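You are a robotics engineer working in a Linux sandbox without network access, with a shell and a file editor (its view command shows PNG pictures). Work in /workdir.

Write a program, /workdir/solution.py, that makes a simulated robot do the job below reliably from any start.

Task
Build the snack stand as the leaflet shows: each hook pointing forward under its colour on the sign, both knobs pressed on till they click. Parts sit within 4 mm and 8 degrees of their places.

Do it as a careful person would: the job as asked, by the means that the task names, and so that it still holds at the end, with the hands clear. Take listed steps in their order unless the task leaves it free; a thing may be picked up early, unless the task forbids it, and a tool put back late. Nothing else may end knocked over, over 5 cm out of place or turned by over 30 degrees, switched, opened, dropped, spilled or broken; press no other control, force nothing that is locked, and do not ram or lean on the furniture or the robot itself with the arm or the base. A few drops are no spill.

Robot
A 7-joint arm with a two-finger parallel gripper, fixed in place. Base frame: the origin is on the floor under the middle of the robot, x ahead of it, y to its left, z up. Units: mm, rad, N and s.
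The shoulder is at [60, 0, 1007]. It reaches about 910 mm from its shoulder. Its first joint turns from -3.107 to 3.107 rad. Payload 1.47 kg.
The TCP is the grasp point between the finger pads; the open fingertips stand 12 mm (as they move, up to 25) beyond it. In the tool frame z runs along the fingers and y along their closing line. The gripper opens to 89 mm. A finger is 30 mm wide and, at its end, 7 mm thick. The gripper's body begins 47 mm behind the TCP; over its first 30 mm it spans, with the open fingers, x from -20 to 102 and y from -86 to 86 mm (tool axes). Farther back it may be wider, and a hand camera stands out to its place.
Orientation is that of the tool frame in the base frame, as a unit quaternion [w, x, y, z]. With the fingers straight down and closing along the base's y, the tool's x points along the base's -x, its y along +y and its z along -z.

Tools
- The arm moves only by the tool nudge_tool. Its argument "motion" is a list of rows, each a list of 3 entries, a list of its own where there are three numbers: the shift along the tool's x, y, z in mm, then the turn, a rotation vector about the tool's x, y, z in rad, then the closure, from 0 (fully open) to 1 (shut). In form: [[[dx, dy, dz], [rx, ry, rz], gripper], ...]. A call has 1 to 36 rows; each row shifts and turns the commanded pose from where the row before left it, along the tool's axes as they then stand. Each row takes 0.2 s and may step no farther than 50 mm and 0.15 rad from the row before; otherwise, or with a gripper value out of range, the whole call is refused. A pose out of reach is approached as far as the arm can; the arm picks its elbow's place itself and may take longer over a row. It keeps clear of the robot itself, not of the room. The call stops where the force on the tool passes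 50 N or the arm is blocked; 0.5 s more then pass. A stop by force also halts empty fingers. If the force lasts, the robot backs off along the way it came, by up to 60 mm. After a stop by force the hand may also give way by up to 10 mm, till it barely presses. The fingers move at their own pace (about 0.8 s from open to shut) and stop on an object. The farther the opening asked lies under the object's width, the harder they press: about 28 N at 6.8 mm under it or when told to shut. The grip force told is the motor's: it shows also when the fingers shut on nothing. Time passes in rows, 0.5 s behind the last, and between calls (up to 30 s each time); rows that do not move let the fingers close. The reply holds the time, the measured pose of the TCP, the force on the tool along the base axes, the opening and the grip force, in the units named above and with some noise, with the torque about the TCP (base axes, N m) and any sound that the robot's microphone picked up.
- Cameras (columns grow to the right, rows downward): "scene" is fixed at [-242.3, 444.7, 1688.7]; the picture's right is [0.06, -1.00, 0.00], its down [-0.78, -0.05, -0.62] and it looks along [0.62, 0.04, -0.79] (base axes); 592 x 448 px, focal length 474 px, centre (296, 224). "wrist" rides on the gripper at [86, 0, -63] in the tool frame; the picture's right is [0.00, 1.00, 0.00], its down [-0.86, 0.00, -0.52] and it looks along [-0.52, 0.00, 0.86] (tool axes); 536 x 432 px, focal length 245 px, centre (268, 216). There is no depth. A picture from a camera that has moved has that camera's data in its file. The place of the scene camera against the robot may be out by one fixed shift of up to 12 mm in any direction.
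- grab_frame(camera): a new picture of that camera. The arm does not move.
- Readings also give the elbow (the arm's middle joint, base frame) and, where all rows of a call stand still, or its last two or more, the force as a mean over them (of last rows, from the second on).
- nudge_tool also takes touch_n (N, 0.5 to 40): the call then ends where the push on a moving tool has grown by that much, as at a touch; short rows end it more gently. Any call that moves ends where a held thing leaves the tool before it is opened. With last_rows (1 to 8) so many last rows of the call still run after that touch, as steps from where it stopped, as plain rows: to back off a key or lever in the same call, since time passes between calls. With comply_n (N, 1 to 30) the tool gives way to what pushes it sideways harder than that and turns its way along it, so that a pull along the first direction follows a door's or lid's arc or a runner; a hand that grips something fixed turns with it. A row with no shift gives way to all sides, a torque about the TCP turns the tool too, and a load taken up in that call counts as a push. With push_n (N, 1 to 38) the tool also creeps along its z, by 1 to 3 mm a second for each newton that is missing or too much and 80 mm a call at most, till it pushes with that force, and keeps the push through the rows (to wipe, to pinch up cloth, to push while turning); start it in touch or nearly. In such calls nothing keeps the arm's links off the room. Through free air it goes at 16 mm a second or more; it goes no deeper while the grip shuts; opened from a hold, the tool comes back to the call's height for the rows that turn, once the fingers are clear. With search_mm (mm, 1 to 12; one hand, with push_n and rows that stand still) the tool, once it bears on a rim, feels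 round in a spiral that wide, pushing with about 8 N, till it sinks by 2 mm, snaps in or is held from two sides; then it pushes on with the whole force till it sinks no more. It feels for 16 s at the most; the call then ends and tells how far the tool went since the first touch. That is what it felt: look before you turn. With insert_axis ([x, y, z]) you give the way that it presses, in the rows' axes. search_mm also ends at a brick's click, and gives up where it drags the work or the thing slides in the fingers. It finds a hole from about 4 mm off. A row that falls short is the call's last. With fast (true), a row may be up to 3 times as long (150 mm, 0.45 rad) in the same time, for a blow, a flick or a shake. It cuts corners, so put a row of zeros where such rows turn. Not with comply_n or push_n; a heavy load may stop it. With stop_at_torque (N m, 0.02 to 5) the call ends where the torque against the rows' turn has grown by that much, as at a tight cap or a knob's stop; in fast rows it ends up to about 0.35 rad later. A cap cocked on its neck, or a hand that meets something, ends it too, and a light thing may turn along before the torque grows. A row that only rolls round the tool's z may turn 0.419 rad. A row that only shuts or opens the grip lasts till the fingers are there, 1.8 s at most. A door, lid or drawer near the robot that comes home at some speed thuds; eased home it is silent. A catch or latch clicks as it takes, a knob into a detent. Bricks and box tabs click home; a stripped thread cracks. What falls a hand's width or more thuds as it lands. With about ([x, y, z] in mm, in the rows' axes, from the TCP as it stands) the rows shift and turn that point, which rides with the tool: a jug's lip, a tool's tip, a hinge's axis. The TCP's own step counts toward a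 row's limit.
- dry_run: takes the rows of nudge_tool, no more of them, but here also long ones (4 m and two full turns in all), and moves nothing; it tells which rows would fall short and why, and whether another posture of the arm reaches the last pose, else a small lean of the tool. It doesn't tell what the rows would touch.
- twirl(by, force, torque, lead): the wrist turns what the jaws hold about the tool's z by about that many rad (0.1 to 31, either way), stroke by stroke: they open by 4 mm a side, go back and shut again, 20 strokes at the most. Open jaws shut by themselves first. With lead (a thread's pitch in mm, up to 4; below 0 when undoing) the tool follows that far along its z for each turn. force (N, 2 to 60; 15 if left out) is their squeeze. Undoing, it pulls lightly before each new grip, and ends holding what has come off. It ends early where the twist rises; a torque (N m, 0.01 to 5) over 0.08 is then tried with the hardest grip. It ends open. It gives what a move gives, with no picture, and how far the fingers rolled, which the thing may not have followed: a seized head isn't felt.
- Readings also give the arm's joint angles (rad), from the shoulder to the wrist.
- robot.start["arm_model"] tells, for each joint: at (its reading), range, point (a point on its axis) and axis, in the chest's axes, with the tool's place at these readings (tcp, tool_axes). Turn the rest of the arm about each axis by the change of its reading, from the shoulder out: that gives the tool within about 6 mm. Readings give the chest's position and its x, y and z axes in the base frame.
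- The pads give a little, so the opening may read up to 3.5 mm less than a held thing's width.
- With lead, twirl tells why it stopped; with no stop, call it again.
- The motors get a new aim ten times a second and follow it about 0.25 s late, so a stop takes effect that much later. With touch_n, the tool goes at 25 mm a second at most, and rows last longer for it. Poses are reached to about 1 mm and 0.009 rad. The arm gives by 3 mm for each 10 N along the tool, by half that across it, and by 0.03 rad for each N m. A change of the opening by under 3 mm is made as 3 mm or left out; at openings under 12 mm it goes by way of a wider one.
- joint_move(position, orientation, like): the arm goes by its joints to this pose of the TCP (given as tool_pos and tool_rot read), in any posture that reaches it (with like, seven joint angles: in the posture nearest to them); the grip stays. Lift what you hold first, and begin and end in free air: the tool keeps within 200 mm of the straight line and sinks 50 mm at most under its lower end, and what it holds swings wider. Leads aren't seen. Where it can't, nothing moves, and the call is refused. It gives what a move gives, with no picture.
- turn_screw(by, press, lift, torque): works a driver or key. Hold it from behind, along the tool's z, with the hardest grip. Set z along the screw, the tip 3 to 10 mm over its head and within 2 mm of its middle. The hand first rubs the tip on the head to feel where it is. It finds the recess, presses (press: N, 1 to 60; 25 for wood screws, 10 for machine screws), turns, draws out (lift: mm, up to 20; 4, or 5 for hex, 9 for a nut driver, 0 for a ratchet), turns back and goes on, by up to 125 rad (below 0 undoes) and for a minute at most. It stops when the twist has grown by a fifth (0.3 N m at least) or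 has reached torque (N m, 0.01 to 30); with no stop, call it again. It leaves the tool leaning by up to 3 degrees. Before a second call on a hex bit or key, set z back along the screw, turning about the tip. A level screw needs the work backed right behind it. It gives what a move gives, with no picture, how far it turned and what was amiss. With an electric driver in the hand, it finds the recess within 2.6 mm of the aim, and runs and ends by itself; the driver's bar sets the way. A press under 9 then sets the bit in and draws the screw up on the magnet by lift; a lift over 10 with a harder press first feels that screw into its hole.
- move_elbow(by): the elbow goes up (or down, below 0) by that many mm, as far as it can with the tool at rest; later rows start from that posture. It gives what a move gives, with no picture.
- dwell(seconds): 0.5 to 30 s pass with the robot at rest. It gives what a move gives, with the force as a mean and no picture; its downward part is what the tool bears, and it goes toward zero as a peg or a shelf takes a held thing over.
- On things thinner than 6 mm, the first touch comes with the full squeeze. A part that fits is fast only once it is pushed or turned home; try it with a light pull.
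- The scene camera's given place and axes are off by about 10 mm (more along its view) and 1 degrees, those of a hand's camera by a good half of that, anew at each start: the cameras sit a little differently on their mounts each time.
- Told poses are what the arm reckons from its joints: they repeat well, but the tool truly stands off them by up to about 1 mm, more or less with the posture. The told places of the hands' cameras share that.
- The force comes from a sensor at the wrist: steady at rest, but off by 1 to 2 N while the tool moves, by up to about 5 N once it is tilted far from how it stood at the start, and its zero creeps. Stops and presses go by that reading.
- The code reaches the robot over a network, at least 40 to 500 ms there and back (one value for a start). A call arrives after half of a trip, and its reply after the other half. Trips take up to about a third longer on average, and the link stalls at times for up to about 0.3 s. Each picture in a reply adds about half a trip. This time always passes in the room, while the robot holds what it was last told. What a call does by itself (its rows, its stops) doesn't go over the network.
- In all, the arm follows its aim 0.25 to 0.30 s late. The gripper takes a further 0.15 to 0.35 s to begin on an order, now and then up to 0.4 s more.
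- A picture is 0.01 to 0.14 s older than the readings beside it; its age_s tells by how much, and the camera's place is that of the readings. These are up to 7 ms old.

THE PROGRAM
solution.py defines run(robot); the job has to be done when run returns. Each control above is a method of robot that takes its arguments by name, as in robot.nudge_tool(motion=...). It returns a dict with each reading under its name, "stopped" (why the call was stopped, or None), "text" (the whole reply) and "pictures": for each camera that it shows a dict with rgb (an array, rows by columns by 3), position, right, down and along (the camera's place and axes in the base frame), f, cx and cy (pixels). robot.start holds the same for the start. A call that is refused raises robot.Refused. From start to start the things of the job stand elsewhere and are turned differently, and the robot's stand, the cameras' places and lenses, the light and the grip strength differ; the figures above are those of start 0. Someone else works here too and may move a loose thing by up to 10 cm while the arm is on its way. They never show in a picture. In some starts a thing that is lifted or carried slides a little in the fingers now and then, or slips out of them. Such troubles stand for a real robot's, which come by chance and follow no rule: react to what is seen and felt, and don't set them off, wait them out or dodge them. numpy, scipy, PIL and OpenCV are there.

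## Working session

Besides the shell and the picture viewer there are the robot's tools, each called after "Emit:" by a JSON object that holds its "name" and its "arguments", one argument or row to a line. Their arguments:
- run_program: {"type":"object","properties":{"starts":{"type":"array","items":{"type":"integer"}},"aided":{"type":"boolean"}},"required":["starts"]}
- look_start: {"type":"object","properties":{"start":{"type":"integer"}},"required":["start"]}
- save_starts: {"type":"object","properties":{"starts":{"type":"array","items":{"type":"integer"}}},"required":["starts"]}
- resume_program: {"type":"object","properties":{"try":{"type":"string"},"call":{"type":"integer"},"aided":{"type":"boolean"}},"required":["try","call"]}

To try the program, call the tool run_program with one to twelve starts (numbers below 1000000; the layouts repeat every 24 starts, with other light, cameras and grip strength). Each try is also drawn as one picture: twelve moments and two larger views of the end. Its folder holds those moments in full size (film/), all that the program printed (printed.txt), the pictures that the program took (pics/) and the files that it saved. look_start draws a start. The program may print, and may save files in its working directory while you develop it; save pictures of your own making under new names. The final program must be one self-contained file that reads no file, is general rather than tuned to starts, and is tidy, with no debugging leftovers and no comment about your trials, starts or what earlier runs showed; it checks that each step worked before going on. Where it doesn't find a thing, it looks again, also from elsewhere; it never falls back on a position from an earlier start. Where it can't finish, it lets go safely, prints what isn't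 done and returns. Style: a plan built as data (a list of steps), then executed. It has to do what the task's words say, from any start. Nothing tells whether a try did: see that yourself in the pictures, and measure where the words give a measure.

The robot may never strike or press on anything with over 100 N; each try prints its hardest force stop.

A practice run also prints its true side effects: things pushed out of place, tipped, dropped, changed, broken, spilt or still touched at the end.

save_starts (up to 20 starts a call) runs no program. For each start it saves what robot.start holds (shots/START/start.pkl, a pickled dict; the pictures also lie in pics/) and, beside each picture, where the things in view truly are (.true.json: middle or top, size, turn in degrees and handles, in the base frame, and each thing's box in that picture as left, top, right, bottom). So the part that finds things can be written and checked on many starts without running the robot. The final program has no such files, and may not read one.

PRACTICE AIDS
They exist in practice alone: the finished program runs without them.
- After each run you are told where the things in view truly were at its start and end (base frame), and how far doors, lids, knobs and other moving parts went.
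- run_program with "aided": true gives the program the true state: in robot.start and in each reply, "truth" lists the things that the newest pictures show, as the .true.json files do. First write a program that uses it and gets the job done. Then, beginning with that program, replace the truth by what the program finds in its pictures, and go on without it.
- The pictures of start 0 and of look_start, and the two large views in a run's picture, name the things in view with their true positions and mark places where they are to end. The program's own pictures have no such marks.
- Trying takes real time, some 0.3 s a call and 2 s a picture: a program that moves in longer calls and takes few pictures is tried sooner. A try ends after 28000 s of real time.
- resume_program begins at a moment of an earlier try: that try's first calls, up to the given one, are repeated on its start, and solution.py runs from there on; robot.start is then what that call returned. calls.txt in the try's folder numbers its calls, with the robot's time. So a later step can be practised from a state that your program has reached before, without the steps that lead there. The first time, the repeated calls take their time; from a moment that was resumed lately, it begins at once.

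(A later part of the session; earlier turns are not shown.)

```bash
cd /workdir/dev; cat p4_scan.py p5_plan.py
```

```text
# ---------------------------------------------------------------- searching pictures

DIRECTIONS, LAYER, UNSEEN = 8, 6.0, 0.15


def unexplained(view, known, height):
    """A mask of the picture: 1 where a level shows, away from the edges of the known bodies."""
    grid = np.dstack(np.meshgrid(*(np.arange(1.5, n, 4) for n in view.size)))
    free = view.shows(view.on_level(grid, height).reshape(-1, 3), known).reshape(grid.shape[:2])
    mask = cv2.resize(free.astype(np.float32), tuple(view.size), interpolation=cv2.INTER_NEAREST)
    for body in known:
        _, pixels, normals = view.edges(body, known)
        dashes = pixels[:, None] + normals[:, None, ::-1] * [[4, -4], [-4, 4]]
        cv2.polylines(mask, list(np.rint(dashes).astype(np.int32)), False, 0, 3)
    return mask


def edge_sheet(views, masks, points, pool):
    """How clearly each of a grid of points lies on an edge, for each direction of the edge's normal."""
    total, weight = 0.1 * UNSEEN, 0.1
    widen = np.ones((pool | 1, pool | 1), np.uint8)
    for view, mask in zip(views, masks):
        pixels = view.project(points)
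        gx, gy = slopes_of(sample(view.soft, pixels))
        xx, xy, yy = (cv2.transform(a * b, np.full((1, 3), 1 / 3)) for a, b in ((gx, gx), (gx, gy), (gy, gy)))
        gain, seen = sample(view.gain, pixels), sample(mask, pixels)
        layers = []
        for k in range(DIRECTIONS):
            cos, sin = math.cos(k * math.pi / DIRECTIONS), math.sin(k * math.pi / DIRECTIONS)
            power = xx * cos ** 2 + xy * (2 * cos * sin) + yy * sin ** 2
            across, along = np.sqrt(np.abs(power)), np.sqrt(np.abs(xx + yy - power))
            line = np.zeros((3, 3), np.uint8)
            line[1 + round(sin), 1 + round(cos)] = line[1 - round(sin), 1 - round(cos)] = 1
            ridge = (across >= cv2.dilate(across, line)) * clearness_of(across, along, gain) * seen
            layers.append(cv2.dilate(ridge, widen)[::pool, ::pool])
        total, weight = total + np.array(layers), weight + cv2.dilate(seen, widen)[::pool, ::pool]
    return total / weight


def plan_view(shape, rest, spacing, most=80):
    """Edge points and their tangents, of a shape that lies in a rest pose and is seen from above."""
    eye = apply(inverse(rest), 1e4 * UP)
    points, tangents = shape.outline(eye, spacing / 1e4)
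    seen = np.nonzero(~shape.hides(points, eye))[0]
    seen = seen[np.linspace(0, len(seen) - 1, min(most, len(seen))).astype(int)]
    return apply(rest, points[seen]), tangents[seen] @ rest[:3, :3].T


def scan(views, known, shape, rests, base, area, cell, pool=2, relief=ground, count=3):
    """The likeliest poses, with their scores, of a shape that rests within an area of the base frame."""
    step = cell * pool
    rim = math.ceil(shape.radius / step) + 1
    low, high = np.array(area, float)
    columns, rows = ((high - low) // step + 1).astype(int)
    grid = np.dstack(np.meshgrid(*(np.arange(-rim * pool, (n + rim) * pool) * cell for n in (columns, rows)), 0.0))
    grid[..., :2] += low
    grid[..., 2] = relief(grid)
    masks = [unexplained(view, known, base[2, 3] + 8) for view in views]
    sheets, found = {}, []
    for rest in rests:
        points, tangents = plan_view(shape, rest, cell)
        layers = np.rint(points[:, 2] / LAYER).astype(int)
        for layer in set(layers) - set(sheets):
            sheets[layer] = edge_sheet(views, masks, apply(base, grid + layer * LAYER * UP), pool)
        best, best_yaw = np.zeros((2, rows, columns), np.float32)
        for yaw in around(max(24, round(4 * shape.radius / step))):
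            cells = np.rint(apply(spin(yaw), points)[:, :2] / step).astype(int) + rim
            normals = np.arctan2(tangents[:, 1], tangents[:, 0]) + yaw + math.pi / 2
            ways = np.rint(normals / math.pi * DIRECTIONS).astype(int) % DIRECTIONS
            score = np.zeros_like(best)
            for layer, way, (x, y) in zip(layers, ways, cells):
                score += sheets[layer][way, y:y + rows, x:x + columns]
            best_yaw[score > best] = yaw
            best = np.maximum(best, score)
        for _ in range(count):
            y, x = np.unravel_index(best.argmax(), best.shape)
            place = frame(grid[(y + rim) * pool, (x + rim) * pool]) @ spin(best_yaw[y, x])
            found.append((best[y, x] / len(points), base @ place @ rest))
            cv2.circle(best, (int(x), int(y)), round(max(16, shape.radius / 4) / step), 0, -1)
    return sorted(found, key=lambda f: -f[0])



# ---------------------------------------------------------------- the arm's reach

SHOULDER = np.array([60.0, 0.0, 1007.0])
UPPER_ARM, FOREARM, FOREARM_KINK, WRIST_OFFSET, HAND_LENGTH = 297.6, 351.1, 0.2225, 76.0, 246.8
FOREARM_HULL = Shape([Turned((0, 0, 0), [(-260, 60), (50, 60)])]).hull


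def forearm_of(tools):
    """The forearm's frames with the elbow up: at the wrist, z along the forearm, x its upper side."""
    z = tools[..., :3, 2]
    hub = tools[..., :3, 3] - HAND_LENGTH * z - SHOULDER
    wrist = hub
    for _ in range(4):
        span, out = norm(wrist), unit(wrist * [1, 1, 0])
        cos = (span ** 2 + FOREARM ** 2 - UPPER_ARM ** 2) / (2 * span * FOREARM)
        pitch = (np.arcsin(wrist[..., 2] / span) - np.arccos(np.clip(cos, -1, 1)) - FOREARM_KINK)[..., None]
        along, top = np.cos(pitch) * out + np.sin(pitch) * UP, np.cos(pitch) * UP - np.sin(pitch) * out
        way = np.where(dot(z, top) > 0, -1, 1)[..., None]
        wrist = hub - WRIST_OFFSET * unit(way * (along - dot(along, z)[..., None] * z) + 0.02 * top)
    frames = np.array(tools)
    frames[..., :3, :] = np.stack([top, np.cross(along, top), along, wrist + SHOULDER], -1)
    return frames


def strain(tools):
    """How awkward poses of the tool are for the arm: 0 is easy, inf is out of the question."""
    forearm = forearm_of(tools)
    wrist = forearm[..., :3, 3] - SHOULDER
    span = norm(wrist)
    berth = norm(np.maximum(wrist, [-np.inf, -np.inf, 0])) + 0.3 * np.minimum(wrist[..., 2], 0)
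    up, aside, along = np.moveaxis((tools[..., None, :3, 2] @ forearm[..., :3, :3])[..., 0, :], -1, 0)
    twist = np.arctan2(np.abs(aside), np.abs(up) + 0.1)
    bend = np.copysign(np.arccos(np.clip(along, -1, 1)), -up)
    roll = np.arccos(np.clip(dot((tools - forearm)[..., :3, 3], tools[..., :3, 0]) / WRIST_OFFSET, -1, 1))
    raised = np.where(twist < 1, -bend, 0)
    cost = sum(np.maximum(excess, 0) ** 2 for excess in (
        (span - 590) / 50, (300 - berth) / 130, twist / 1.2, (0.5 - np.abs(bend)) / 0.7, (raised - 0.8) / 0.7,
        (roll - 1.5) / 1.4))
    return np.where((span < 644) & (berth > 150) & (raised < 1.55) & (roll < 3), cost, np.inf)


def tilt_of(tools):
    return np.arccos(np.clip(-tools[..., 2, 2], -1, 1))


class World:
    """What the arm has to keep clear of. The slabs count as a little lower: fingers may come close to them."""

    def __init__(self, board, bodies):
        self.board = board
        self.things = sum((body.hull for body in bodies), FIXTURES.hull.at(board))
        self.hull = self.things + SLABS.hull.at(shifted(board, -2 * UP))

    def room(self, hull, tools, far=20.0):
        """The gap that a hull in the tool frame and the forearm keep, at each of the poses."""
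        return np.minimum(hull.gaps(tools, self.hull, far), FOREARM_HULL.gaps(forearm_of(tools), self.hull, far))

    def heights(self, poses, points):
        """How high points that are carried to each of the poses stand over the ground."""
        poses = inverse(self.board) @ poses
        local = points @ poses[..., :3, :3].swapaxes(-1, -2) + poses[..., None, :3, 3]
        return local[..., 2] - ground(local)

    def grounded(self, shape, pose):
        """The pose straight above or below a given one in which a shape touches the ground."""
        return shifted(pose, -self.heights(pose, shape.corners).min() * UP)

    def dropped(self, shape, pose):
        """The pose straight below a given one in which a shape first meets something."""
        poses = np.linspace(pose, self.grounded(shape, pose), 150)
        return poses[np.argmax(np.r_[shape.hull.gaps(poses[:-1], self.things) < 0, True])]

    def propped(self, shape, pose):
        """A pose on the ground if it has room; else the lowest ones in which the shape leans on what is there."""
        if shape.hull.gaps(pose, self.things)[0] > -3:
            return [pose]
        found, level = [], pose[:3, :3].T[np.argsort(np.abs(pose[2, :3]))[:2]]
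        for hinge in (*level, *-level):
            poses = np.array([self.grounded(shape, turned_about(pose, shape.middle, angle * hinge))
                              for angle in np.geomspace(0.04, 1, 16)])
            found += list(poses[shape.hull.gaps(poses, self.things) > -1.5][:1])
        return sorted(found, key=lambda pose: apply(pose, shape.middle)[2])[:2]

    def clear_height(self, shape, pose, room=4.0):
        """How far a part has to rise from a pose to be clear of all else."""
        heights = np.arange(0.0, 160, 2)
        gaps = shape.hull.gaps(np.array([shifted(pose, h * UP) for h in heights]), self.hull)
        return heights[np.argmax(np.r_[gaps[:-1], room] >= room)]


# ---------------------------------------------------------------- grips

APPROACH, STANDOFF, AWKWARD = 45, 10, 7.0
LEAST_ROOM, FAIR_ROOM, AMPLE_ROOM = 1.0, 3.0, 12.0
PAD_SPOTS = [((aside, 0, depth), cost + abs(aside) / 25) for aside in (0, -7, 7)
             for depth, cost in ((17, 0), (12, 0.1), (9, 0.3), (6, 0.9))] + [((-11, 0, 4), 1.6), ((11, 0, 4), 1.6)]


@dataclass(eq=False)
class Pinch:
    """A spot of a part that the pads may close on; the camera had best see one of the landmarks then.

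    Room is how much wider the fingers open. In a rough pinch the part may turn as they close.
    """
    point: tuple
    across: np.ndarray
    width: float
    cost: float = 0.0
    landmarks: tuple = ()
    angles: int = 24
    room: float = 12
    rough: bool = False

    def holds(self, opening):
        return self.width * (0.6 if self.rough else 1) - 3.6 < opening < self.width + 2

    def hull(self, wider=0, back=0):
        return hand_hull(self.width, self.width + self.room + wider, back)

    def grips(self, shape):
        """Poses of the tool in the part's frame, and their costs."""
        hub = frame(self.point, turn(swing(Y, self.across)))
        ways = np.array([hub @ spin(flip) @ spin(angle, Y) for flip in around(2)
                         for angle in around(self.angles)])
        spots = np.array([frame(spot - finger_reach(self.width) * UP) for spot, _ in PAD_SPOTS])
        grips = (ways[:, None] @ spots).reshape(-1, 4, 4)
        costs = self.cost + np.tile([cost for _, cost in PAD_SPOTS], len(ways))
        if self.landmarks:
            sights = np.array([apply(inverse(grip), self.landmarks) for grip in grips]) - LENS
            angles = np.arctan2(-sights[..., 0], sights[..., 2])
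            costs += 2 * ~((angles > -0.08) & (angles < 0.68)).any(1)
        clear = hand_hull(self.width + 6, self.width + self.room, APPROACH).gaps(grips, shape.hull) > 2
        return grips[clear], costs[clear]


@dataclass(eq=False)
class Kind:
    """A kind of part. Ups point up as it lies; twins are the turns that leave it the same."""
    name: str
    shape: Shape
    weight: float
    balance: tuple
    pinches: list
    ups: list
    twins: np.ndarray = field(default_factory=lambda: frame()[None])

    @cached_property
    def grips(self):
        return [(pinch, *pinch.grips(self.shape)) for pinch in self.pinches]

    @cached_property
    def rests(self):
        """How it may lie on a level at height 0, with its middle over the origin."""
        poses = [frame(axes=turn(swing(unit(up), UP))) for up in self.ups]
        lows = [apply(pose, self.shape.corners)[:, 2].min() for pose in poses]
        return [shifted(pose, -np.r_[apply(pose, self.shape.middle)[:2], low]) for pose, low in zip(poses, lows)]

    def laid_down(self, pose, world):
        """The pose next to a given one in which it lies on the ground."""
        ups = np.vstack([unit(self.ups) @ twin[:3, :3].T for twin in pose @ self.twins])
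        return world.grounded(self.shape, turned_about(pose, self.shape.middle, swing(ups[ups[:, 2].argmax()], UP)))

    def ways_to_lie(self, pose, world):
        """Many poses on the ground that have its middle over the same spot as a given one."""
        spot = frame(apply(pose, self.shape.middle))
        return [world.grounded(self.shape, spot @ spin(yaw) @ rest) for rest in self.rests for yaw in around(12)]


ROUND = np.array([spin(angle) for angle in around(48)])
END_FOR_END = np.array([spin(a) @ over for a in around(2)
                        for over in (frame(), frame(RAIL_HEIGHT * UP) @ spin(math.pi, X))])


def bar_pinches(*sections):
    """Pinches along a bar with a sleeve at each end, for each (height, way across, width, cost)."""
    return [Pinch((x, 0, z), across, width, cost + abs(abs(x) - 45) / 60, tuple((end, 0, z) for end in SIDES))
            for x in (-45, 45, 0, -70, 70, -98, 98) for z, across, width, cost in sections]


POSTS = Kind("post", POST, 1.2, (0, 0, 100),
             [Pinch((0, 0, 228), Y, 8), *(Pinch((0, 0, z), Y, 15.6, cost) for z, cost in ((135, 0.3), (100, 0.4), (70, 1))),
              *(Pinch((0, 0, z), Y, width, 2, room=8, rough=True) for z, width in ((100, 15.6), (30, 15.6), (190, 8)))],
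             [X], ROUND)
RAILS = Kind("rail", RAIL, 1.5, (0, 0, 11),
             bar_pinches((6, Y, 8.4, 0), (16, Y, 8.4, 0), (11, UP, RAIL_HEIGHT, 0.5)), [UP, Y], END_FOR_END)
HOOKS = Kind("hook", HOOK, 0.3, (0, -6, -13),
             [*(Pinch((x, 0, -4), Y, 19.2, abs(x) / 10) for x in (0, -5, 5)), Pinch((0, 0, -8), X, 21.6, 0.5),
              Pinch((0, 0, -22), X, 21.6, 1), Pinch((0, 0, -HOOK_HEIGHT / 2), UP, HOOK_HEIGHT, 1),
              *(Pinch((x, 0, -27), Y, 19.2, 2) for x in (-8, 8)),
              *(Pinch((0, y, -20.4), way, 2.6, 3, rough=True) for y in (-32, -60) for way in (X, UP))],
             [X, -X, -Y, (0, 0.08, 1), (0, 0.1, -1)])
SIGNS = Kind("sign", SIGN, 0.7, (0, 0, 42),
             bar_pinches((50, Y, 4.8, 0), (35, Y, 4.8, 0.2), (45, UP, 49, 0.5)), [UP, -Y, Y])
KNOBS = Kind("knob", KNOB, 0.1, (0, 0, 17),
             [*(Pinch((0, 0, 18.5), Y, 22.6, cost, angles=48, room=room) for cost, room in ((0, 12), (1.5, 7))),
              *(Pinch((0, 0, 14.5), way, way @ (0, 22, KNOB_LENGTH), cost, room=7, rough=True)
                for way, cost in zip(unit([UP, (0, 3, 1), (0, 1, 2), (0, 6, 5)]), (2, 2, 3, 3)))],
             [X, UP, -UP, (1, 0, -1)], ROUND)


def handling(kind, pinch, grips, places, world, rise):
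    """The tool's poses and their costs, for each grip on the part at each place and up from there."""
    tools = places @ grips[:, None]
    lever = places[:, :3, :3] @ np.subtract(kind.balance, pinch.point)
    torque = kind.weight * dot(np.cross(lever, UP), tools[..., :3, 1])
    spread = (pinch.width + pinch.room) / 2 + 7
    tips = np.array([(x, y, finger_reach(pinch.width)) for x in (-15, 15) for y in (-spread, spread)])
    left = (tilt_of(tools) < 1.7) & (world.heights(tools, tips).min(-1) > 0.5)
    costs = np.where(left, 0.4 * tilt_of(tools) ** 2 + (torque / 110) ** 2, np.inf)
    costs[left] += np.max([strain(at) for at in (tools[left], tools[left] @ frame(-APPROACH * UP),
                                                 shifted(tools[left], rise * UP))], 0)
    costs[costs > np.sort(costs, 1)[:, :16 if pinch.rough else 8].max(1, keepdims=True)] = np.inf
    gaps = np.full(costs.shape, np.inf)
    for height in np.linspace(0, rise, 2 + int(rise / 40)):
        left = np.isfinite(costs) & (gaps > LEAST_ROOM)
        hand = pinch.hull(back=APPROACH * (height == 0))
        gaps[left] = np.minimum(gaps[left], world.room(hand, shifted(tools[left], height * UP), AMPLE_ROOM))
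    costs += (1 - np.minimum(gaps / AMPLE_ROOM, 1)) ** 2 + AWKWARD * (gaps < FAIR_ROOM)
    return tools, np.where(gaps > LEAST_ROOM, costs, np.inf)


@dataclass
class Transfer:
    """A way to take a part from where it is to a goal."""
    cost: float = np.inf
    pinch: Pinch = None
    grip: np.ndarray = None
    take: np.ndarray = None
    goal: np.ndarray = None


def cost_of(transfer):
    return transfer.cost


def best_transfers(kind, pose, targets, world, rough=False):
    """For each target, which is a set of goals, the best transfer to one of them; lower goals are better."""
    rises = [world.clear_height(kind.shape, at[0]) + STANDOFF for at in (*targets, [pose])]
    best = [Transfer() for _ in targets]
    for pinch, grips, costs in kind.grips:
        if (rough or not pinch.rough) and any(costs.min(initial=np.inf) < transfer.cost for transfer in best):
            takes, taking = handling(kind, pinch, grips, pose @ kind.twins, world, rises[-1])
            for k, goals in enumerate(targets):
                rows = np.nonzero(costs + taking.min(1) < best[k].cost)[0]
                putting = handling(kind, pinch, grips[rows], goals, world, rises[k])[1]
                for row, put in zip(rows, putting + (goals - goals[0])[:, 2, 3] / 8):
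                    cost, take = costs[row] + taking[row].min() + put.min(), takes[row, taking[row].argmin()]
                    best[k] = min(best[k], Transfer(cost, pinch, grips[row], take, goals[put.argmin()]), key=cost_of)
    return best


def best_transfer(kind, pose, goals, world):
    return best_transfers(kind, pose, [goals], world)[0]


def halts(kind, rest, world):
    """Free places on the board where a part may be put down in a rest pose."""
    spots = itertools.product((-80, -105, -55, -130), (0, 100, -100, -300, 300))
    poses = np.array([frame((x, y, 3)) @ spin(yaw) @ rest for y, x in spots for yaw in around(8)])
    flat = np.array([(ground(apply(pose, kind.shape.corners)) == 0).all() for pose in poses])
    poses = world.board @ poses[flat]
    gaps = kind.shape.hull.gaps(poses, world.things, 45)
    return poses[np.argsort(-gaps, kind="stable")[:min(8, (gaps > 15).sum())]]


def best_detour(kind, pose, goals, world, later, extra=()):
    """A transfer to the halt from which the goals are easiest to reach in a later world; its cost is of both.

    Where no halt leads to the goals, it is one at which the part stands most nearly upright.
    """
    targets = [*(place[None] for rest in kind.rests for place in halts(kind, rest, world)), *extra]
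    best = Transfer()
    for first in sorted(best_transfers(kind, pose, targets, world, rough=True), key=cost_of):
        if first.cost + 1 < best.cost:
            first.cost += 1 + min(best_transfer(kind, first.goal, goals, later).cost, 40 - 10 * first.goal[2, 2])
            best = min(best, first, key=cost_of)
    return best


def pressing_pose(point, world):
    """The easiest pose, or None, in which the flat side of the shut fingers lies on a point."""
    tools = np.array([frame(point, tool_axes(bearing, math.pi / 2 - 0.03)) @ frame((15, 0, -11))
                      for bearing in around(36)])
    costs = np.maximum(strain(tools), strain(shifted(tools, 15 * UP)))
    costs[world.room(hand_hull(0, 0), tools) < 10] = np.inf
    return tools[costs.argmin()] if np.isfinite(costs.min()) else None


# ---------------------------------------------------------------- routes and viewpoints

ROUTE_ROOM = 16.0
STEEP, SLANTED = (0, 0.3), (0.6, 0.9)


def lean_and_roll(tool):
    """The tool's swing from straight down, and its camera's bearing against that of the arm."""
    lean = swing(-UP, tool[:3, 2])
    heading = bearing_of(tool[:3, 3] - SHOULDER)
    return np.r_[lean, heading + wrap(bearing_of(turn(-lean) @ tool[:3, 0]) - heading)]


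def between(start, end, stride):
    """Poses from start to end; the roll goes the way that keeps the last joint in its range."""
    first, last = lean_and_roll(start), lean_and_roll(end)
    if abs(wrap(last[3] - first[3])) < 0.3:
        last[3] = first[3] + wrap(last[3] - first[3])
    way = end[:3, 3] - start[:3, 3]
    count = max(1, math.ceil(max(norm(way) / stride, norm(last - first) / 0.1)))
    shares = np.arange(1, count + 1)[:, None] / count
    angles = first + shares * (last - first)
    poses = np.tile(start, (count, 1, 1))
    poses[:, :3, :3] = turn(angles[:, :3]) @ turn(angles[:, 3:] * UP) @ FINGERS_DOWN
    return shifted(poses, shares * way)


def distance(a, b, lever=150):
    """How far apart poses are, with their turn counted at the end of a lever."""
    return norm(a[..., :3, 3] - b[..., :3, 3]) + lever * norm(rotvec(inverse(a) @ b))


def ways_out(pose, board):
    """Ways up and towards the board's front from a pose: their lengths and their corners."""
    depth = apply(inverse(board), pose[:3, 3])[1]
    lanes = {0, *(max(depth - y, 0) for y in (-10, -100, -170))}
    for rise, ahead in itertools.product((0, 30, 70, 130, 210, 300), lanes):
        for first in {rise, min(rise, 15) if ahead else rise}:
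            shifts = [0 * UP, first * UP, first * UP - ahead * board[:3, 1], rise * UP - ahead * board[:3, 1]]
            yield 1.2 * rise + ahead + (first < rise), [shifted(pose, by) for by in shifts]


def route(start, end, hull, world):
    """The corners of the shortest clear way, which may rise and go round by the front; or None."""
    ends, known = [(pose, world.room(hull, pose)[0] - 1) for pose in (start, end)], {}

    def room_along(a, b):
        """The least gap on a straight leg, where it is less than the ends of the route account for."""
        key = a.tobytes() + b.tobytes()
        if key not in known:
            poses = between(a, b, 14)
            due = np.min([gap + 0.2 * np.maximum(distance(pose, poses) - 35, 0) for pose, gap in ends], 0)
            easy = (np.isfinite(strain(poses)) | (distance(start, poses) < 60)).all()
            gaps = world.room(hull, poses) if easy else -np.inf * np.ones(len(poses))
            known[key] = gaps[gaps < due].min(initial=np.inf)
        return known[key]

    ways = []
    for (there, out), (again, back) in itertools.product(ways_out(start, world.board), ways_out(end, world.board)):
        a, b = out[-1], back[-1]
        length = there + again + norm(a[:3, 3] - b[:3, 3])
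        ways.append((length, out, [a, b], back[::-1]))
        ways += [(length + 60, out, [a, frame(p[:3, 3], q[:3, :3]), b], back[::-1]) for p, q in ((a, b), (b, a))]
    ways.sort(key=lambda way: way[0])
    for room, (_, out, across, back) in itertools.product((ROUTE_ROOM, ROUTE_ROOM / 2), ways):
        if all(room_along(a, b) > room for part in (out, back, across) for a, b in itertools.pairwise(part)):
            return [b for a, b in itertools.pairwise(out + across + back) if distance(a, b) > 0.01] or [end]
    return None


def viewpoints(camera, target, others, hull, world, earlier, side=np.zeros(3), tilts=STEEP + SLANTED):
    """Poses of the tool that show a body well, from a side, and unlike the earlier views; best first."""
    lens, heading = inverse(camera.tool) @ camera.pose, bearing_of(target.middle - SHOULDER)
    tools, costs, nearest = [], [], 140 + 0.8 * target.shape.radius
    for roll, tilt, high, far in itertools.product(np.linspace(-1.5, 1.5, 7), tilts, (0, 0.35), (1, 1.35, 1.8)):
        axes = tool_axes(heading + roll, tilt)
        spot = apply(lens, nearest * far * unit([0, -high, 1]))
        tools.append(frame(target.middle - axes @ spot, axes))
        sight = unit(axes @ (spot - lens[:3, 3]))
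        novelty = min([norm(swing(target.middle - view.eye, sight)) for view in earlier], default=0.9)
        costs.append(math.log(far) - min(novelty, 0.9) + (novelty < 0.1) + 3 * dot(sight, side))
    tools = np.array(tools)
    costs = np.where(world.room(hull, tools, 30) > 22, costs + strain(tools), np.inf)
    order = [k for k in np.argsort(costs)[:40] if np.isfinite(costs[k])]
    for k in order:
        there = camera.carried_to(tools[k])
        points = apply(target.pose, target.shape.outline(apply(inverse(target.pose), there.eye), 0.03)[0])
        costs[k] += 3 * (1 - there.shows(points, others).mean())
    return [tools[k] for k in sorted(order, key=lambda k: costs[k])]
```

```bash
cd /workdir/dev; cat p6_arm.py; sed -n 1,300p p7_job.py
```

```text
# ---------------------------------------------------------------- the arm

class Trouble(Exception):
    """A step did not go as it should."""


class FellShort(Trouble):
    """The arm could not take a pose."""


class InVain(Trouble):
    """A long effort led to nothing."""


def pose_in(reply):
    w, x, y, z = reply["tool_rot"]
    return frame(reply["tool_pos"], Rotation.from_quat([x, y, z, w]).as_matrix())


def blend(a, b, share):
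    step = inverse(a) @ b
    return a @ frame(share * step[:3, 3], turn(share * rotvec(step)))


class Arm:
    """The robot's controls in terms of poses. Aim is the commanded pose, as well as it is known."""

    def __init__(self, robot):
        self.robot, self.closure, self.clicked = robot, 0.0, False
        self.mount, self.lens, self.bias = Mount(), None, frame()
        self.note(robot.start)

    def note(self, reply):
        self.reply, self.opening, self.joints = reply, reply["opening"], np.array(reply["joint angles"])
        self.aim = self.pose = pose_in(reply) @ self.bias
        self.listen(reply)

    def listen(self, reply):
        sounds = " ".join(line for line in reply["text"].splitlines() if line.startswith("heard"))
        self.clicked |= "snap" in sounds or "click" in sounds

    def nudge(self, steps, **options):
        rows = [[step[:3, 3].tolist(), rotvec(step).tolist(), self.closure] for step in steps]
        try:
            self.note(self.robot.nudge_tool(motion=rows, **options))
        except self.robot.Refused as refusal:
            raise Trouble(str(refusal)) from refusal
        return self.reply["stopped"] or ""

    def run_rows(self, poses, **options):
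        """Tells whether the rows ran to their end; only a touch that was asked for may end them early."""
        stopped = self.nudge([inverse(a) @ b for a, b in zip([self.aim, *poses], poses)], **options)
        if stopped and "as much as was asked" not in stopped:
            raise Trouble(stopped)
        if "out of reach" in self.reply["text"] or (not stopped and distance(self.pose, poses[-1]) > 20):
            raise FellShort("the arm fell short")
        if not stopped:
            self.aim = blend(poses[-1], self.pose, 0.5)
        return not stopped

    def move(self, goal, stride=30.0, **options):
        """Goes to a pose in a straight line; tells whether it got there without a touch."""
        poses = between(self.aim, goal, stride)
        return all(self.run_rows(poses[i:i + 36], **options) for i in range(0, len(poses), 36))

    def rise(self, height, stride, **options):
        return self.move(shifted(self.aim, height * UP), stride, **options)

    def line_up(self, goal, points, tolerance=0.8):
        """Trims the tool's pose till the points (tool frame) stand over their places at the goal."""
        for _ in range(4):
            if norm((apply(self.pose, points) - apply(goal, points))[:, :2]).max() < tolerance:
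                break
            self.move(goal, stride=8, touch_n=6)

    def bear_down(self, force):
        """Presses straight down with a force for a while."""
        self.nudge([frame()] * 12, push_n=force, insert_axis=(-self.pose[2, :3]).tolist())

    def change_posture(self, goal, joints):
        """Goes by the joints to a pose, in the posture nearest to the given one; tells whether it could."""
        goal = goal @ inverse(self.bias)
        x, y, z, w = Rotation.from_matrix(goal[:3, :3]).as_quat()
        try:
            self.note(self.robot.joint_move(position=goal[:3, 3].tolist(), orientation=[w, x, y, z],
                                            like=np.asarray(joints, float).tolist()))
        except self.robot.Refused:
            return False
        return not self.reply["stopped"]

    def swing_to(self, goal):
        """Goes by the joints to a pose, and ends with the elbow up."""
        return self.change_posture(goal, [bearing_of(goal[:3, 3] - SHOULDER), -0.3, 0, 2, 0, 1.3, 0])

    @property
    def twist(self):
        """How far the joints have wound away from the posture with the elbow up."""
        facing = bearing_of(forearm_of(self.pose)[:3, 3] - SHOULDER)
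        return np.abs(self.joints[0:5:2] - [facing, 0, 0]).max()

    def straighten(self):
        """Brings a leaning elbow back up in small steps, with the tool nearly at rest."""
        for _ in range(3):
            if 0.35 < abs(self.joints[2]) < 1.5 and abs(self.joints[5]) > 0.25:
                step = np.clip(self.joints[2], -0.45, 0.45) * np.array([1, 0, -1, 0, 0, 0, 0])
                self.change_posture(self.pose, self.joints + step)

    def set_opening(self, opening):
        closure = float(np.clip(1 - opening / FULL_OPENING, 0, 1))
        if closure != self.closure:
            self.closure = closure
            self.run_rows([self.aim])

    def picture(self, camera, mount):
        reply = self.robot.grab_frame(camera=camera)
        self.listen(reply)
        return View(reply["pictures"][camera], mount, self.pose, self.opening)

    def look(self):
        """A wrist picture. Its told place is finer than the tool's, so the tool's pose follows it."""
        view = self.picture("wrist", self.mount)
        if self.lens is not None:
            view.tool = view.told @ inverse(self.lens)
            change = inverse(self.pose) @ view.tool
            self.pose, self.aim, self.bias = view.tool, self.aim @ change, self.bias @ change
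        return view


# ---------------------------------------------------------------- the job

SURE, SEEN, FAINT, CHANCE = 0.58, 0.45, 0.35, 0.27
TABLE_AREA = np.array([(-560, -190), (560, 260)])
SWEEP = [(-290, -40), (0, -60), (290, -40), (-170, 120), (170, 120)]
SLANTED_SWEEP = [(290, -10), (110, -10), (-110, -10), (-290, -10)]
HOPS = [(0, 0), (0, 1.3), (0, -1.3), (1.5, 0), (-1.5, 0), (0, 2.6), (0, -2.6)]
PATCH = Shape([Block((-130, -90, 0), (130, 90, 1))])
STAND_FRONT = Shape([Block((-135, STAND_Y - 20, RAIL_SEAT), (135, STAND_Y - 19, KNOB_SEAT))])


class Part(Body):
    """A part of the kit. Its pose is None while it is lost; views are those it was last seen in."""

    def __init__(self, kind, kept=None):
        super().__init__(kind.shape, None)
        self.kind, self.kept, self.views, self.fallen = kind, kept, [], False


@dataclass(eq=False)
class Seat:
    """A part's place in the stand. It goes on over the given points of other seats.

    Give is how much higher the part stands till it is pressed; slide is how far it may slide down by itself.
    """
    name: str
    part: Part
    spot: tuple
    over: list = field(default_factory=list)
    give: float = 0.0
    slide: float = 0.0
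    hue: float = None
    filled: bool = False


def hue_of(views, points, others):
    """The hue, as an angle, that the points show in the views; None where none shows them."""
    colours = np.vstack([sample(view.soft, view.project(points)[None])[0][view.shows(points, others)]
                         for view in views])
    if len(colours) < len(points) / 2:
        return None
    red, green, blue = (colours / (colours.sum(1, keepdims=True) + 20)).mean(0)
    return math.atan2(math.sqrt(3) * (green - blue), 2 * red - green - blue)


def patch_of(xs, ys, zs):
    return np.array(list(itertools.product(xs, ys, zs)), float)


HOOK_FACES = np.vstack([patch_of((-11.2, 11.2), (-5, 0, 5), (-4, -8)), patch_of((-6, 0, 6), (-5, 0, 5), [0.4]),
                        patch_of((-6, 0, 6), (-10, 10), (-6, -12))])


class Job:
    """What is known of the room, and the work done in it."""

    def __init__(self, robot, seats):
        self.arm, self.seats = Arm(robot), seats
        self.board = self.leaflet = self.camera = self.grasp = None
        self.leaflet_at, self.overview = LEAFLET_AT, []

    # ------------------------------------------------------------ getting about

    @property
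    def parts(self):
        return [seat.part for seat in self.seats]

    @property
    def held(self):
        return next((part for part in self.parts if part.held), None)

    def place(self, seat):
        return self.board.pose @ frame(seat.spot)

    def goals(self, seat):
        """The poses in which a seat's part may be let go."""
        poses = self.place(seat) @ seat.part.kind.twins
        return np.concatenate([shifted(poses, height * UP) for height in sorted({0, seat.slide})])

    def others(self, part=None):
        """The board, the leaflet and all other parts whose poses are known."""
        return [self.board, self.leaflet, *(p for p in self.parts if p.pose is not None and p is not part)]

    def world(self, part=None):
        return World(self.board.pose, [body for body in self.others(part)[1:] if not body.held])

    def hand(self):
        opening = round(self.arm.opening)
        return hand_hull(opening, opening) + self.held.hull if self.held else hand_hull(opening, opening)

    def travel(self, goal):
        """Goes to a pose by a clear route; tells whether there was one."""
        hand, world = self.hand(), self.world()
        corners = route(self.arm.pose, goal, hand, world)
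        for corner in corners or ():
            if world.room(hand, self.arm.pose)[0] > 15:
                self.arm.straighten()
            self.arm.move(corner)
        return corners is not None

    def reach(self, goal):
        """Goes to a pose, by way of home if the joints have to be unwound; tells whether it got there."""
        for attempt in range(3):
            if attempt > 1 or (self.arm.twist > 1.5 and not self.held):
                self.go_home()
            with suppress(FellShort):
                return self.travel(goal)
        return False

    def go(self, goal):
        if not self.reach(goal):
            raise Trouble("no clear way for the arm")

    def home(self):
        return self.board.pose @ frame((0, -60, 360), tool_axes(math.pi / 2, 0.45))

    def go_home(self):
        """Goes high over the board, and takes the posture with the elbow up."""
        for _ in range(3):
            with suppress(FellShort):
                if self.travel(self.home()):
                    break
                self.arm.rise(20, 5, touch_n=4)
        if self.arm.twist > 0.7 and self.world().room(self.hand(), self.arm.pose, 50)[0] >= 50:
            self.arm.swing_to(self.home())

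    # ------------------------------------------------------------ looking

    def look(self):
        self.camera = self.arm.look()
        return self.camera

    def look_at(self, body, earlier=(), others=None, **wishes):
        """A picture of a body from close by, and from another side than the earlier ones."""
        others = self.others(body) if others is None else others
        for tool in viewpoints(self.camera, body, others, self.hand(), self.world(), earlier, **wishes)[:8]:
            if self.reach(tool):
                return self.look()
        raise Trouble("no way to a viewpoint")

    def look_down(self, spot, earlier, **wishes):
        return self.look_at(Body(PATCH, self.board.pose @ frame((*spot, 6))), earlier, self.others()[1:], **wishes)

    def find_board(self, views, heights, area):
        guesses = [guess for z in heights for guess in
                   scan(views, [], BOARD_PLAN, [frame()], frame(z * UP), area, 4, 3, lambda points: 0)]
        boards = [Body(BOARD, pose) for _, pose in sorted(guesses, key=lambda guess: -guess[0])[:8]]
        for board in boards:
            fit(views, [board], [Freedom(board, (15, 15, 20), (0.015, 0.015, 0.03))], reach=10)
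        self.board = max(boards, key=lambda board: support(views, board)[0])
        self.board.pose = frame(self.board.pose[:3, 3]) @ spin(bearing_of(self.board.pose[:3, 0]))
        self.lay_out()

    def lay_out(self):
        """Takes the leaflet and the parts that have holders to be where the board has them."""
        self.leaflet = Body(LEAFLET, self.board.pose @ self.leaflet_at)
        for part in self.parts:
            part.pose = part.kept and self.board.pose @ frame(part.kept)

    def find_leaflet(self, views):
        for slack in (15, 4):
            freedom = Freedom(self.leaflet, (slack, slack / 3, 0), (0, 0, 0.015), axes=self.board.pose[:3, :3])
            fit(views, [self.leaflet], [freedom], [self.board], slack + 2)
        self.leaflet_at = inverse(self.board.pose) @ self.leaflet.pose

    def calibrate(self, views, reach):
        """Fits the board's pose and the wrist camera's mount together."""
        freedoms = [Freedom(self.arm.mount, [6] * 3, [0.008] * 3), Freedom(self.board, [6] * 3, (0, 0, 0.01))]
        fit(views, [self.board], freedoms, self.others(), reach)
        self.lay_out()

    def survey(self):
        """Finds the board, first in the scene picture and then from all sides with the wrist camera."""
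        scene = self.arm.picture("scene", Mount())
        self.find_board([scene], range(660, 861, 30), [(-300, -800), (850, 800)])
        self.find_leaflet([scene])
        self.arm.rise(max(0, self.home()[2, 3] - self.arm.pose[2, 3]), 30)
        self.arm.swing_to(self.home()) or self.arm.move(self.home())
        views, (*middle, height) = [self.look()], self.board.pose[:3, 3]
        self.find_board(views, height + np.arange(-40, 41, 20), np.add(middle, [[-90], [90]]))
        for spot, tilts in [*((spot, STEEP) for spot in SWEEP), *((spot, SLANTED[-1:]) for spot in SLANTED_SWEEP)]:
            views.append(self.look_down(spot, views[1:], tilts=tilts))
            self.calibrate(views, 16)
        self.calibrate(views, 5)
        if support(views, self.board, self.others())[0] < SEEN:
            raise Trouble("the board is not found")
        fit([scene], [self.board], [Freedom(scene.mount, [10] * 3, [0.015] * 3)], self.others(), 20)
        self.find_leaflet([scene, *views])
        lenses = [inverse(view.tool) @ view.told for view in views]
        self.arm.lens = reduce(lambda mean, k: blend(mean, lenses[k], 1 / (k + 1)), range(len(lenses)), lenses[0])
        self.overview = views[1:]

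    def refit(self, part, views, slack=2.5):
        """Fits a part that stands in the room; gives the share and the count of its edges that show."""
        size = np.ptp(part.shape.corners, axis=0)
        turns = np.minimum(0.12, 2 * slack / np.sqrt(dot(size, size) - size ** 2))
        fit(views, [part], [Freedom(part, [slack] * 3, turns, part.shape.middle)], self.others(part))
        return support(views, part, self.others(part))

    def guesses(self, part, views, area):
        """Poses within an area where the views suggest a part."""
        found = scan(views, self.others(part), part.shape, part.kind.rests, self.board.pose, area, 1.5, count=4)
        return [propped for _, pose in found for propped in self.world(part).propped(part.shape, pose)]

    def likeliest(self, part, views, poses, handicap=0.0):
        """Fits a part from each pose and keeps the best, the first being favoured; gives its support."""
        tries = []
        for part.pose in poses:
            share, count = self.refit(part, views)
            tries.append(((share - CHANCE - handicap * bool(tries)) * count, share, part.pose))
        _, share, part.pose = max(tries, key=lambda t: t[0])
        return share

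    def bed_down(self, part, views):
        """Takes a part to lie on the ground, where the views bear that out as well as its free pose."""
        world, others = self.world(part), self.others(part)
        bedded = Body(part.shape, part.kind.laid_down(part.pose, world))
        sunk = world.heights(part.pose, part.shape.corners).min() < -3
        if sunk or distance(part.pose, bedded.pose, part.shape.radius / 2) < 25:
            fit(views, [bedded], [Freedom(bedded, (3, 3, 0.3), (0, 0, 2 / part.shape.radius), part.shape.middle,
                                          np.eye(3))], others)
            if support(views, bedded, others)[0] > support(views, part, others)[0] - (0.15 if sunk else 0.06):
                part.pose = bedded.pose

    def identify(self, part):
        """Looks at where a part is thought to be; tells whether it is there or lies close by."""
        thought, expected, views = part.pose, bool(part.views), []
        area = apply(inverse(self.board.pose), part.middle)[:2] + [[-110], [110]]
        for attempt in range(3):
            aim, latest = part.middle, part.pose
            views.append(self.look_at(part, views))
            views.append(self.look_at(part, views))
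            share = self.likeliest(part, views, [thought])
            if share < SURE or not expected:
                poses = [thought, latest, *self.guesses(part, views, area)[:5]]
                poses += [turned_about(pose, part.shape.middle, math.pi * UP) for pose in poses]
                share = self.likeliest(part, views, poses, 0.08 * expected)
                if part.kind is KNOBS:
                    poses = [part.pose, *KNOBS.ways_to_lie(part.pose, self.world(part))]
                    share = self.likeliest(part, views, poses, 0.08 * expected)
            centred = norm(part.middle - aim) < 25
            if (centred and (share > SEEN or attempt)) or (share < FAINT and not expected):
                break
        stayed = expected and norm(part.middle - apply(thought, part.shape.middle)) < 6
        part.views = views if centred and share > (FAINT if stayed else SEEN) else []
        self.bed_down(part, views)
        return bool(part.views)

    def locate(self, part):
        """Makes sure of a part's pose; where it is not as thought, searches the table."""
        self.arm.set_opening(FULL_OPENING)
        if part.pose is not None and self.identify(part):
            return
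        tried = []
        for tilts in (STEEP, SLANTED, STEEP + SLANTED):
            part.pose, views, self.overview = None, self.overview, []
            if not views:
                self.go_home()
                for spot in SWEEP:
                    views.append(self.look_down(spot, views, tilts=tilts))
            fresh = (pose for pose in self.guesses(part, views, TABLE_AREA)
                     if all(norm((pose - other)[:3, 3]) > 40 for other in tried))
            for part.pose in itertools.islice(fresh, 3):
                tried.append(part.pose)
                if self.identify(part):
                    self.overview = views
                    return
        part.pose = None
        raise InVain(f"a {part.kind.name} is not found")

    def take_stock(self):
        """Finds the loose parts."""
        for part in self.parts:
            if part.kept:
                part.views = self.overview
        for part in self.parts:
            if part.pose is None:
                self.locate(part)
        self.overview = []

    def read_sign(self):
        """Reads the colour of the sign's field over each hook's seat."""
        sign = next(part for part in self.parts if part.kind is SIGNS)
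        seats, views = [seat for seat in self.seats if seat.part.kind is HOOKS], []
        self.locate(sign)
        for _ in range(4):
            views.append(self.look_at(sign, views, side=-sign.pose[:3, 1]))
            fields = [patch_of(seat.spot[0] + np.linspace(-30, 30, 9), [-3], (27, 44, 61)) for seat in seats]
            hues = [hue_of(views, apply(sign.pose, points), self.others()) for points in fields]
            if None not in hues and all(abs(wrap(a - b)) > 0.35 for a, b in itertools.combinations(hues, 2)):
                for seat, hue in zip(seats, hues):
                    seat.hue = hue
                return
        raise Trouble("the sign's colours do not show")

    def facing(self, seat):
        """Of the poses that look alike for a seat's part, the one that is most as the seat has it."""
        poses = seat.part.pose @ seat.part.kind.twins
```

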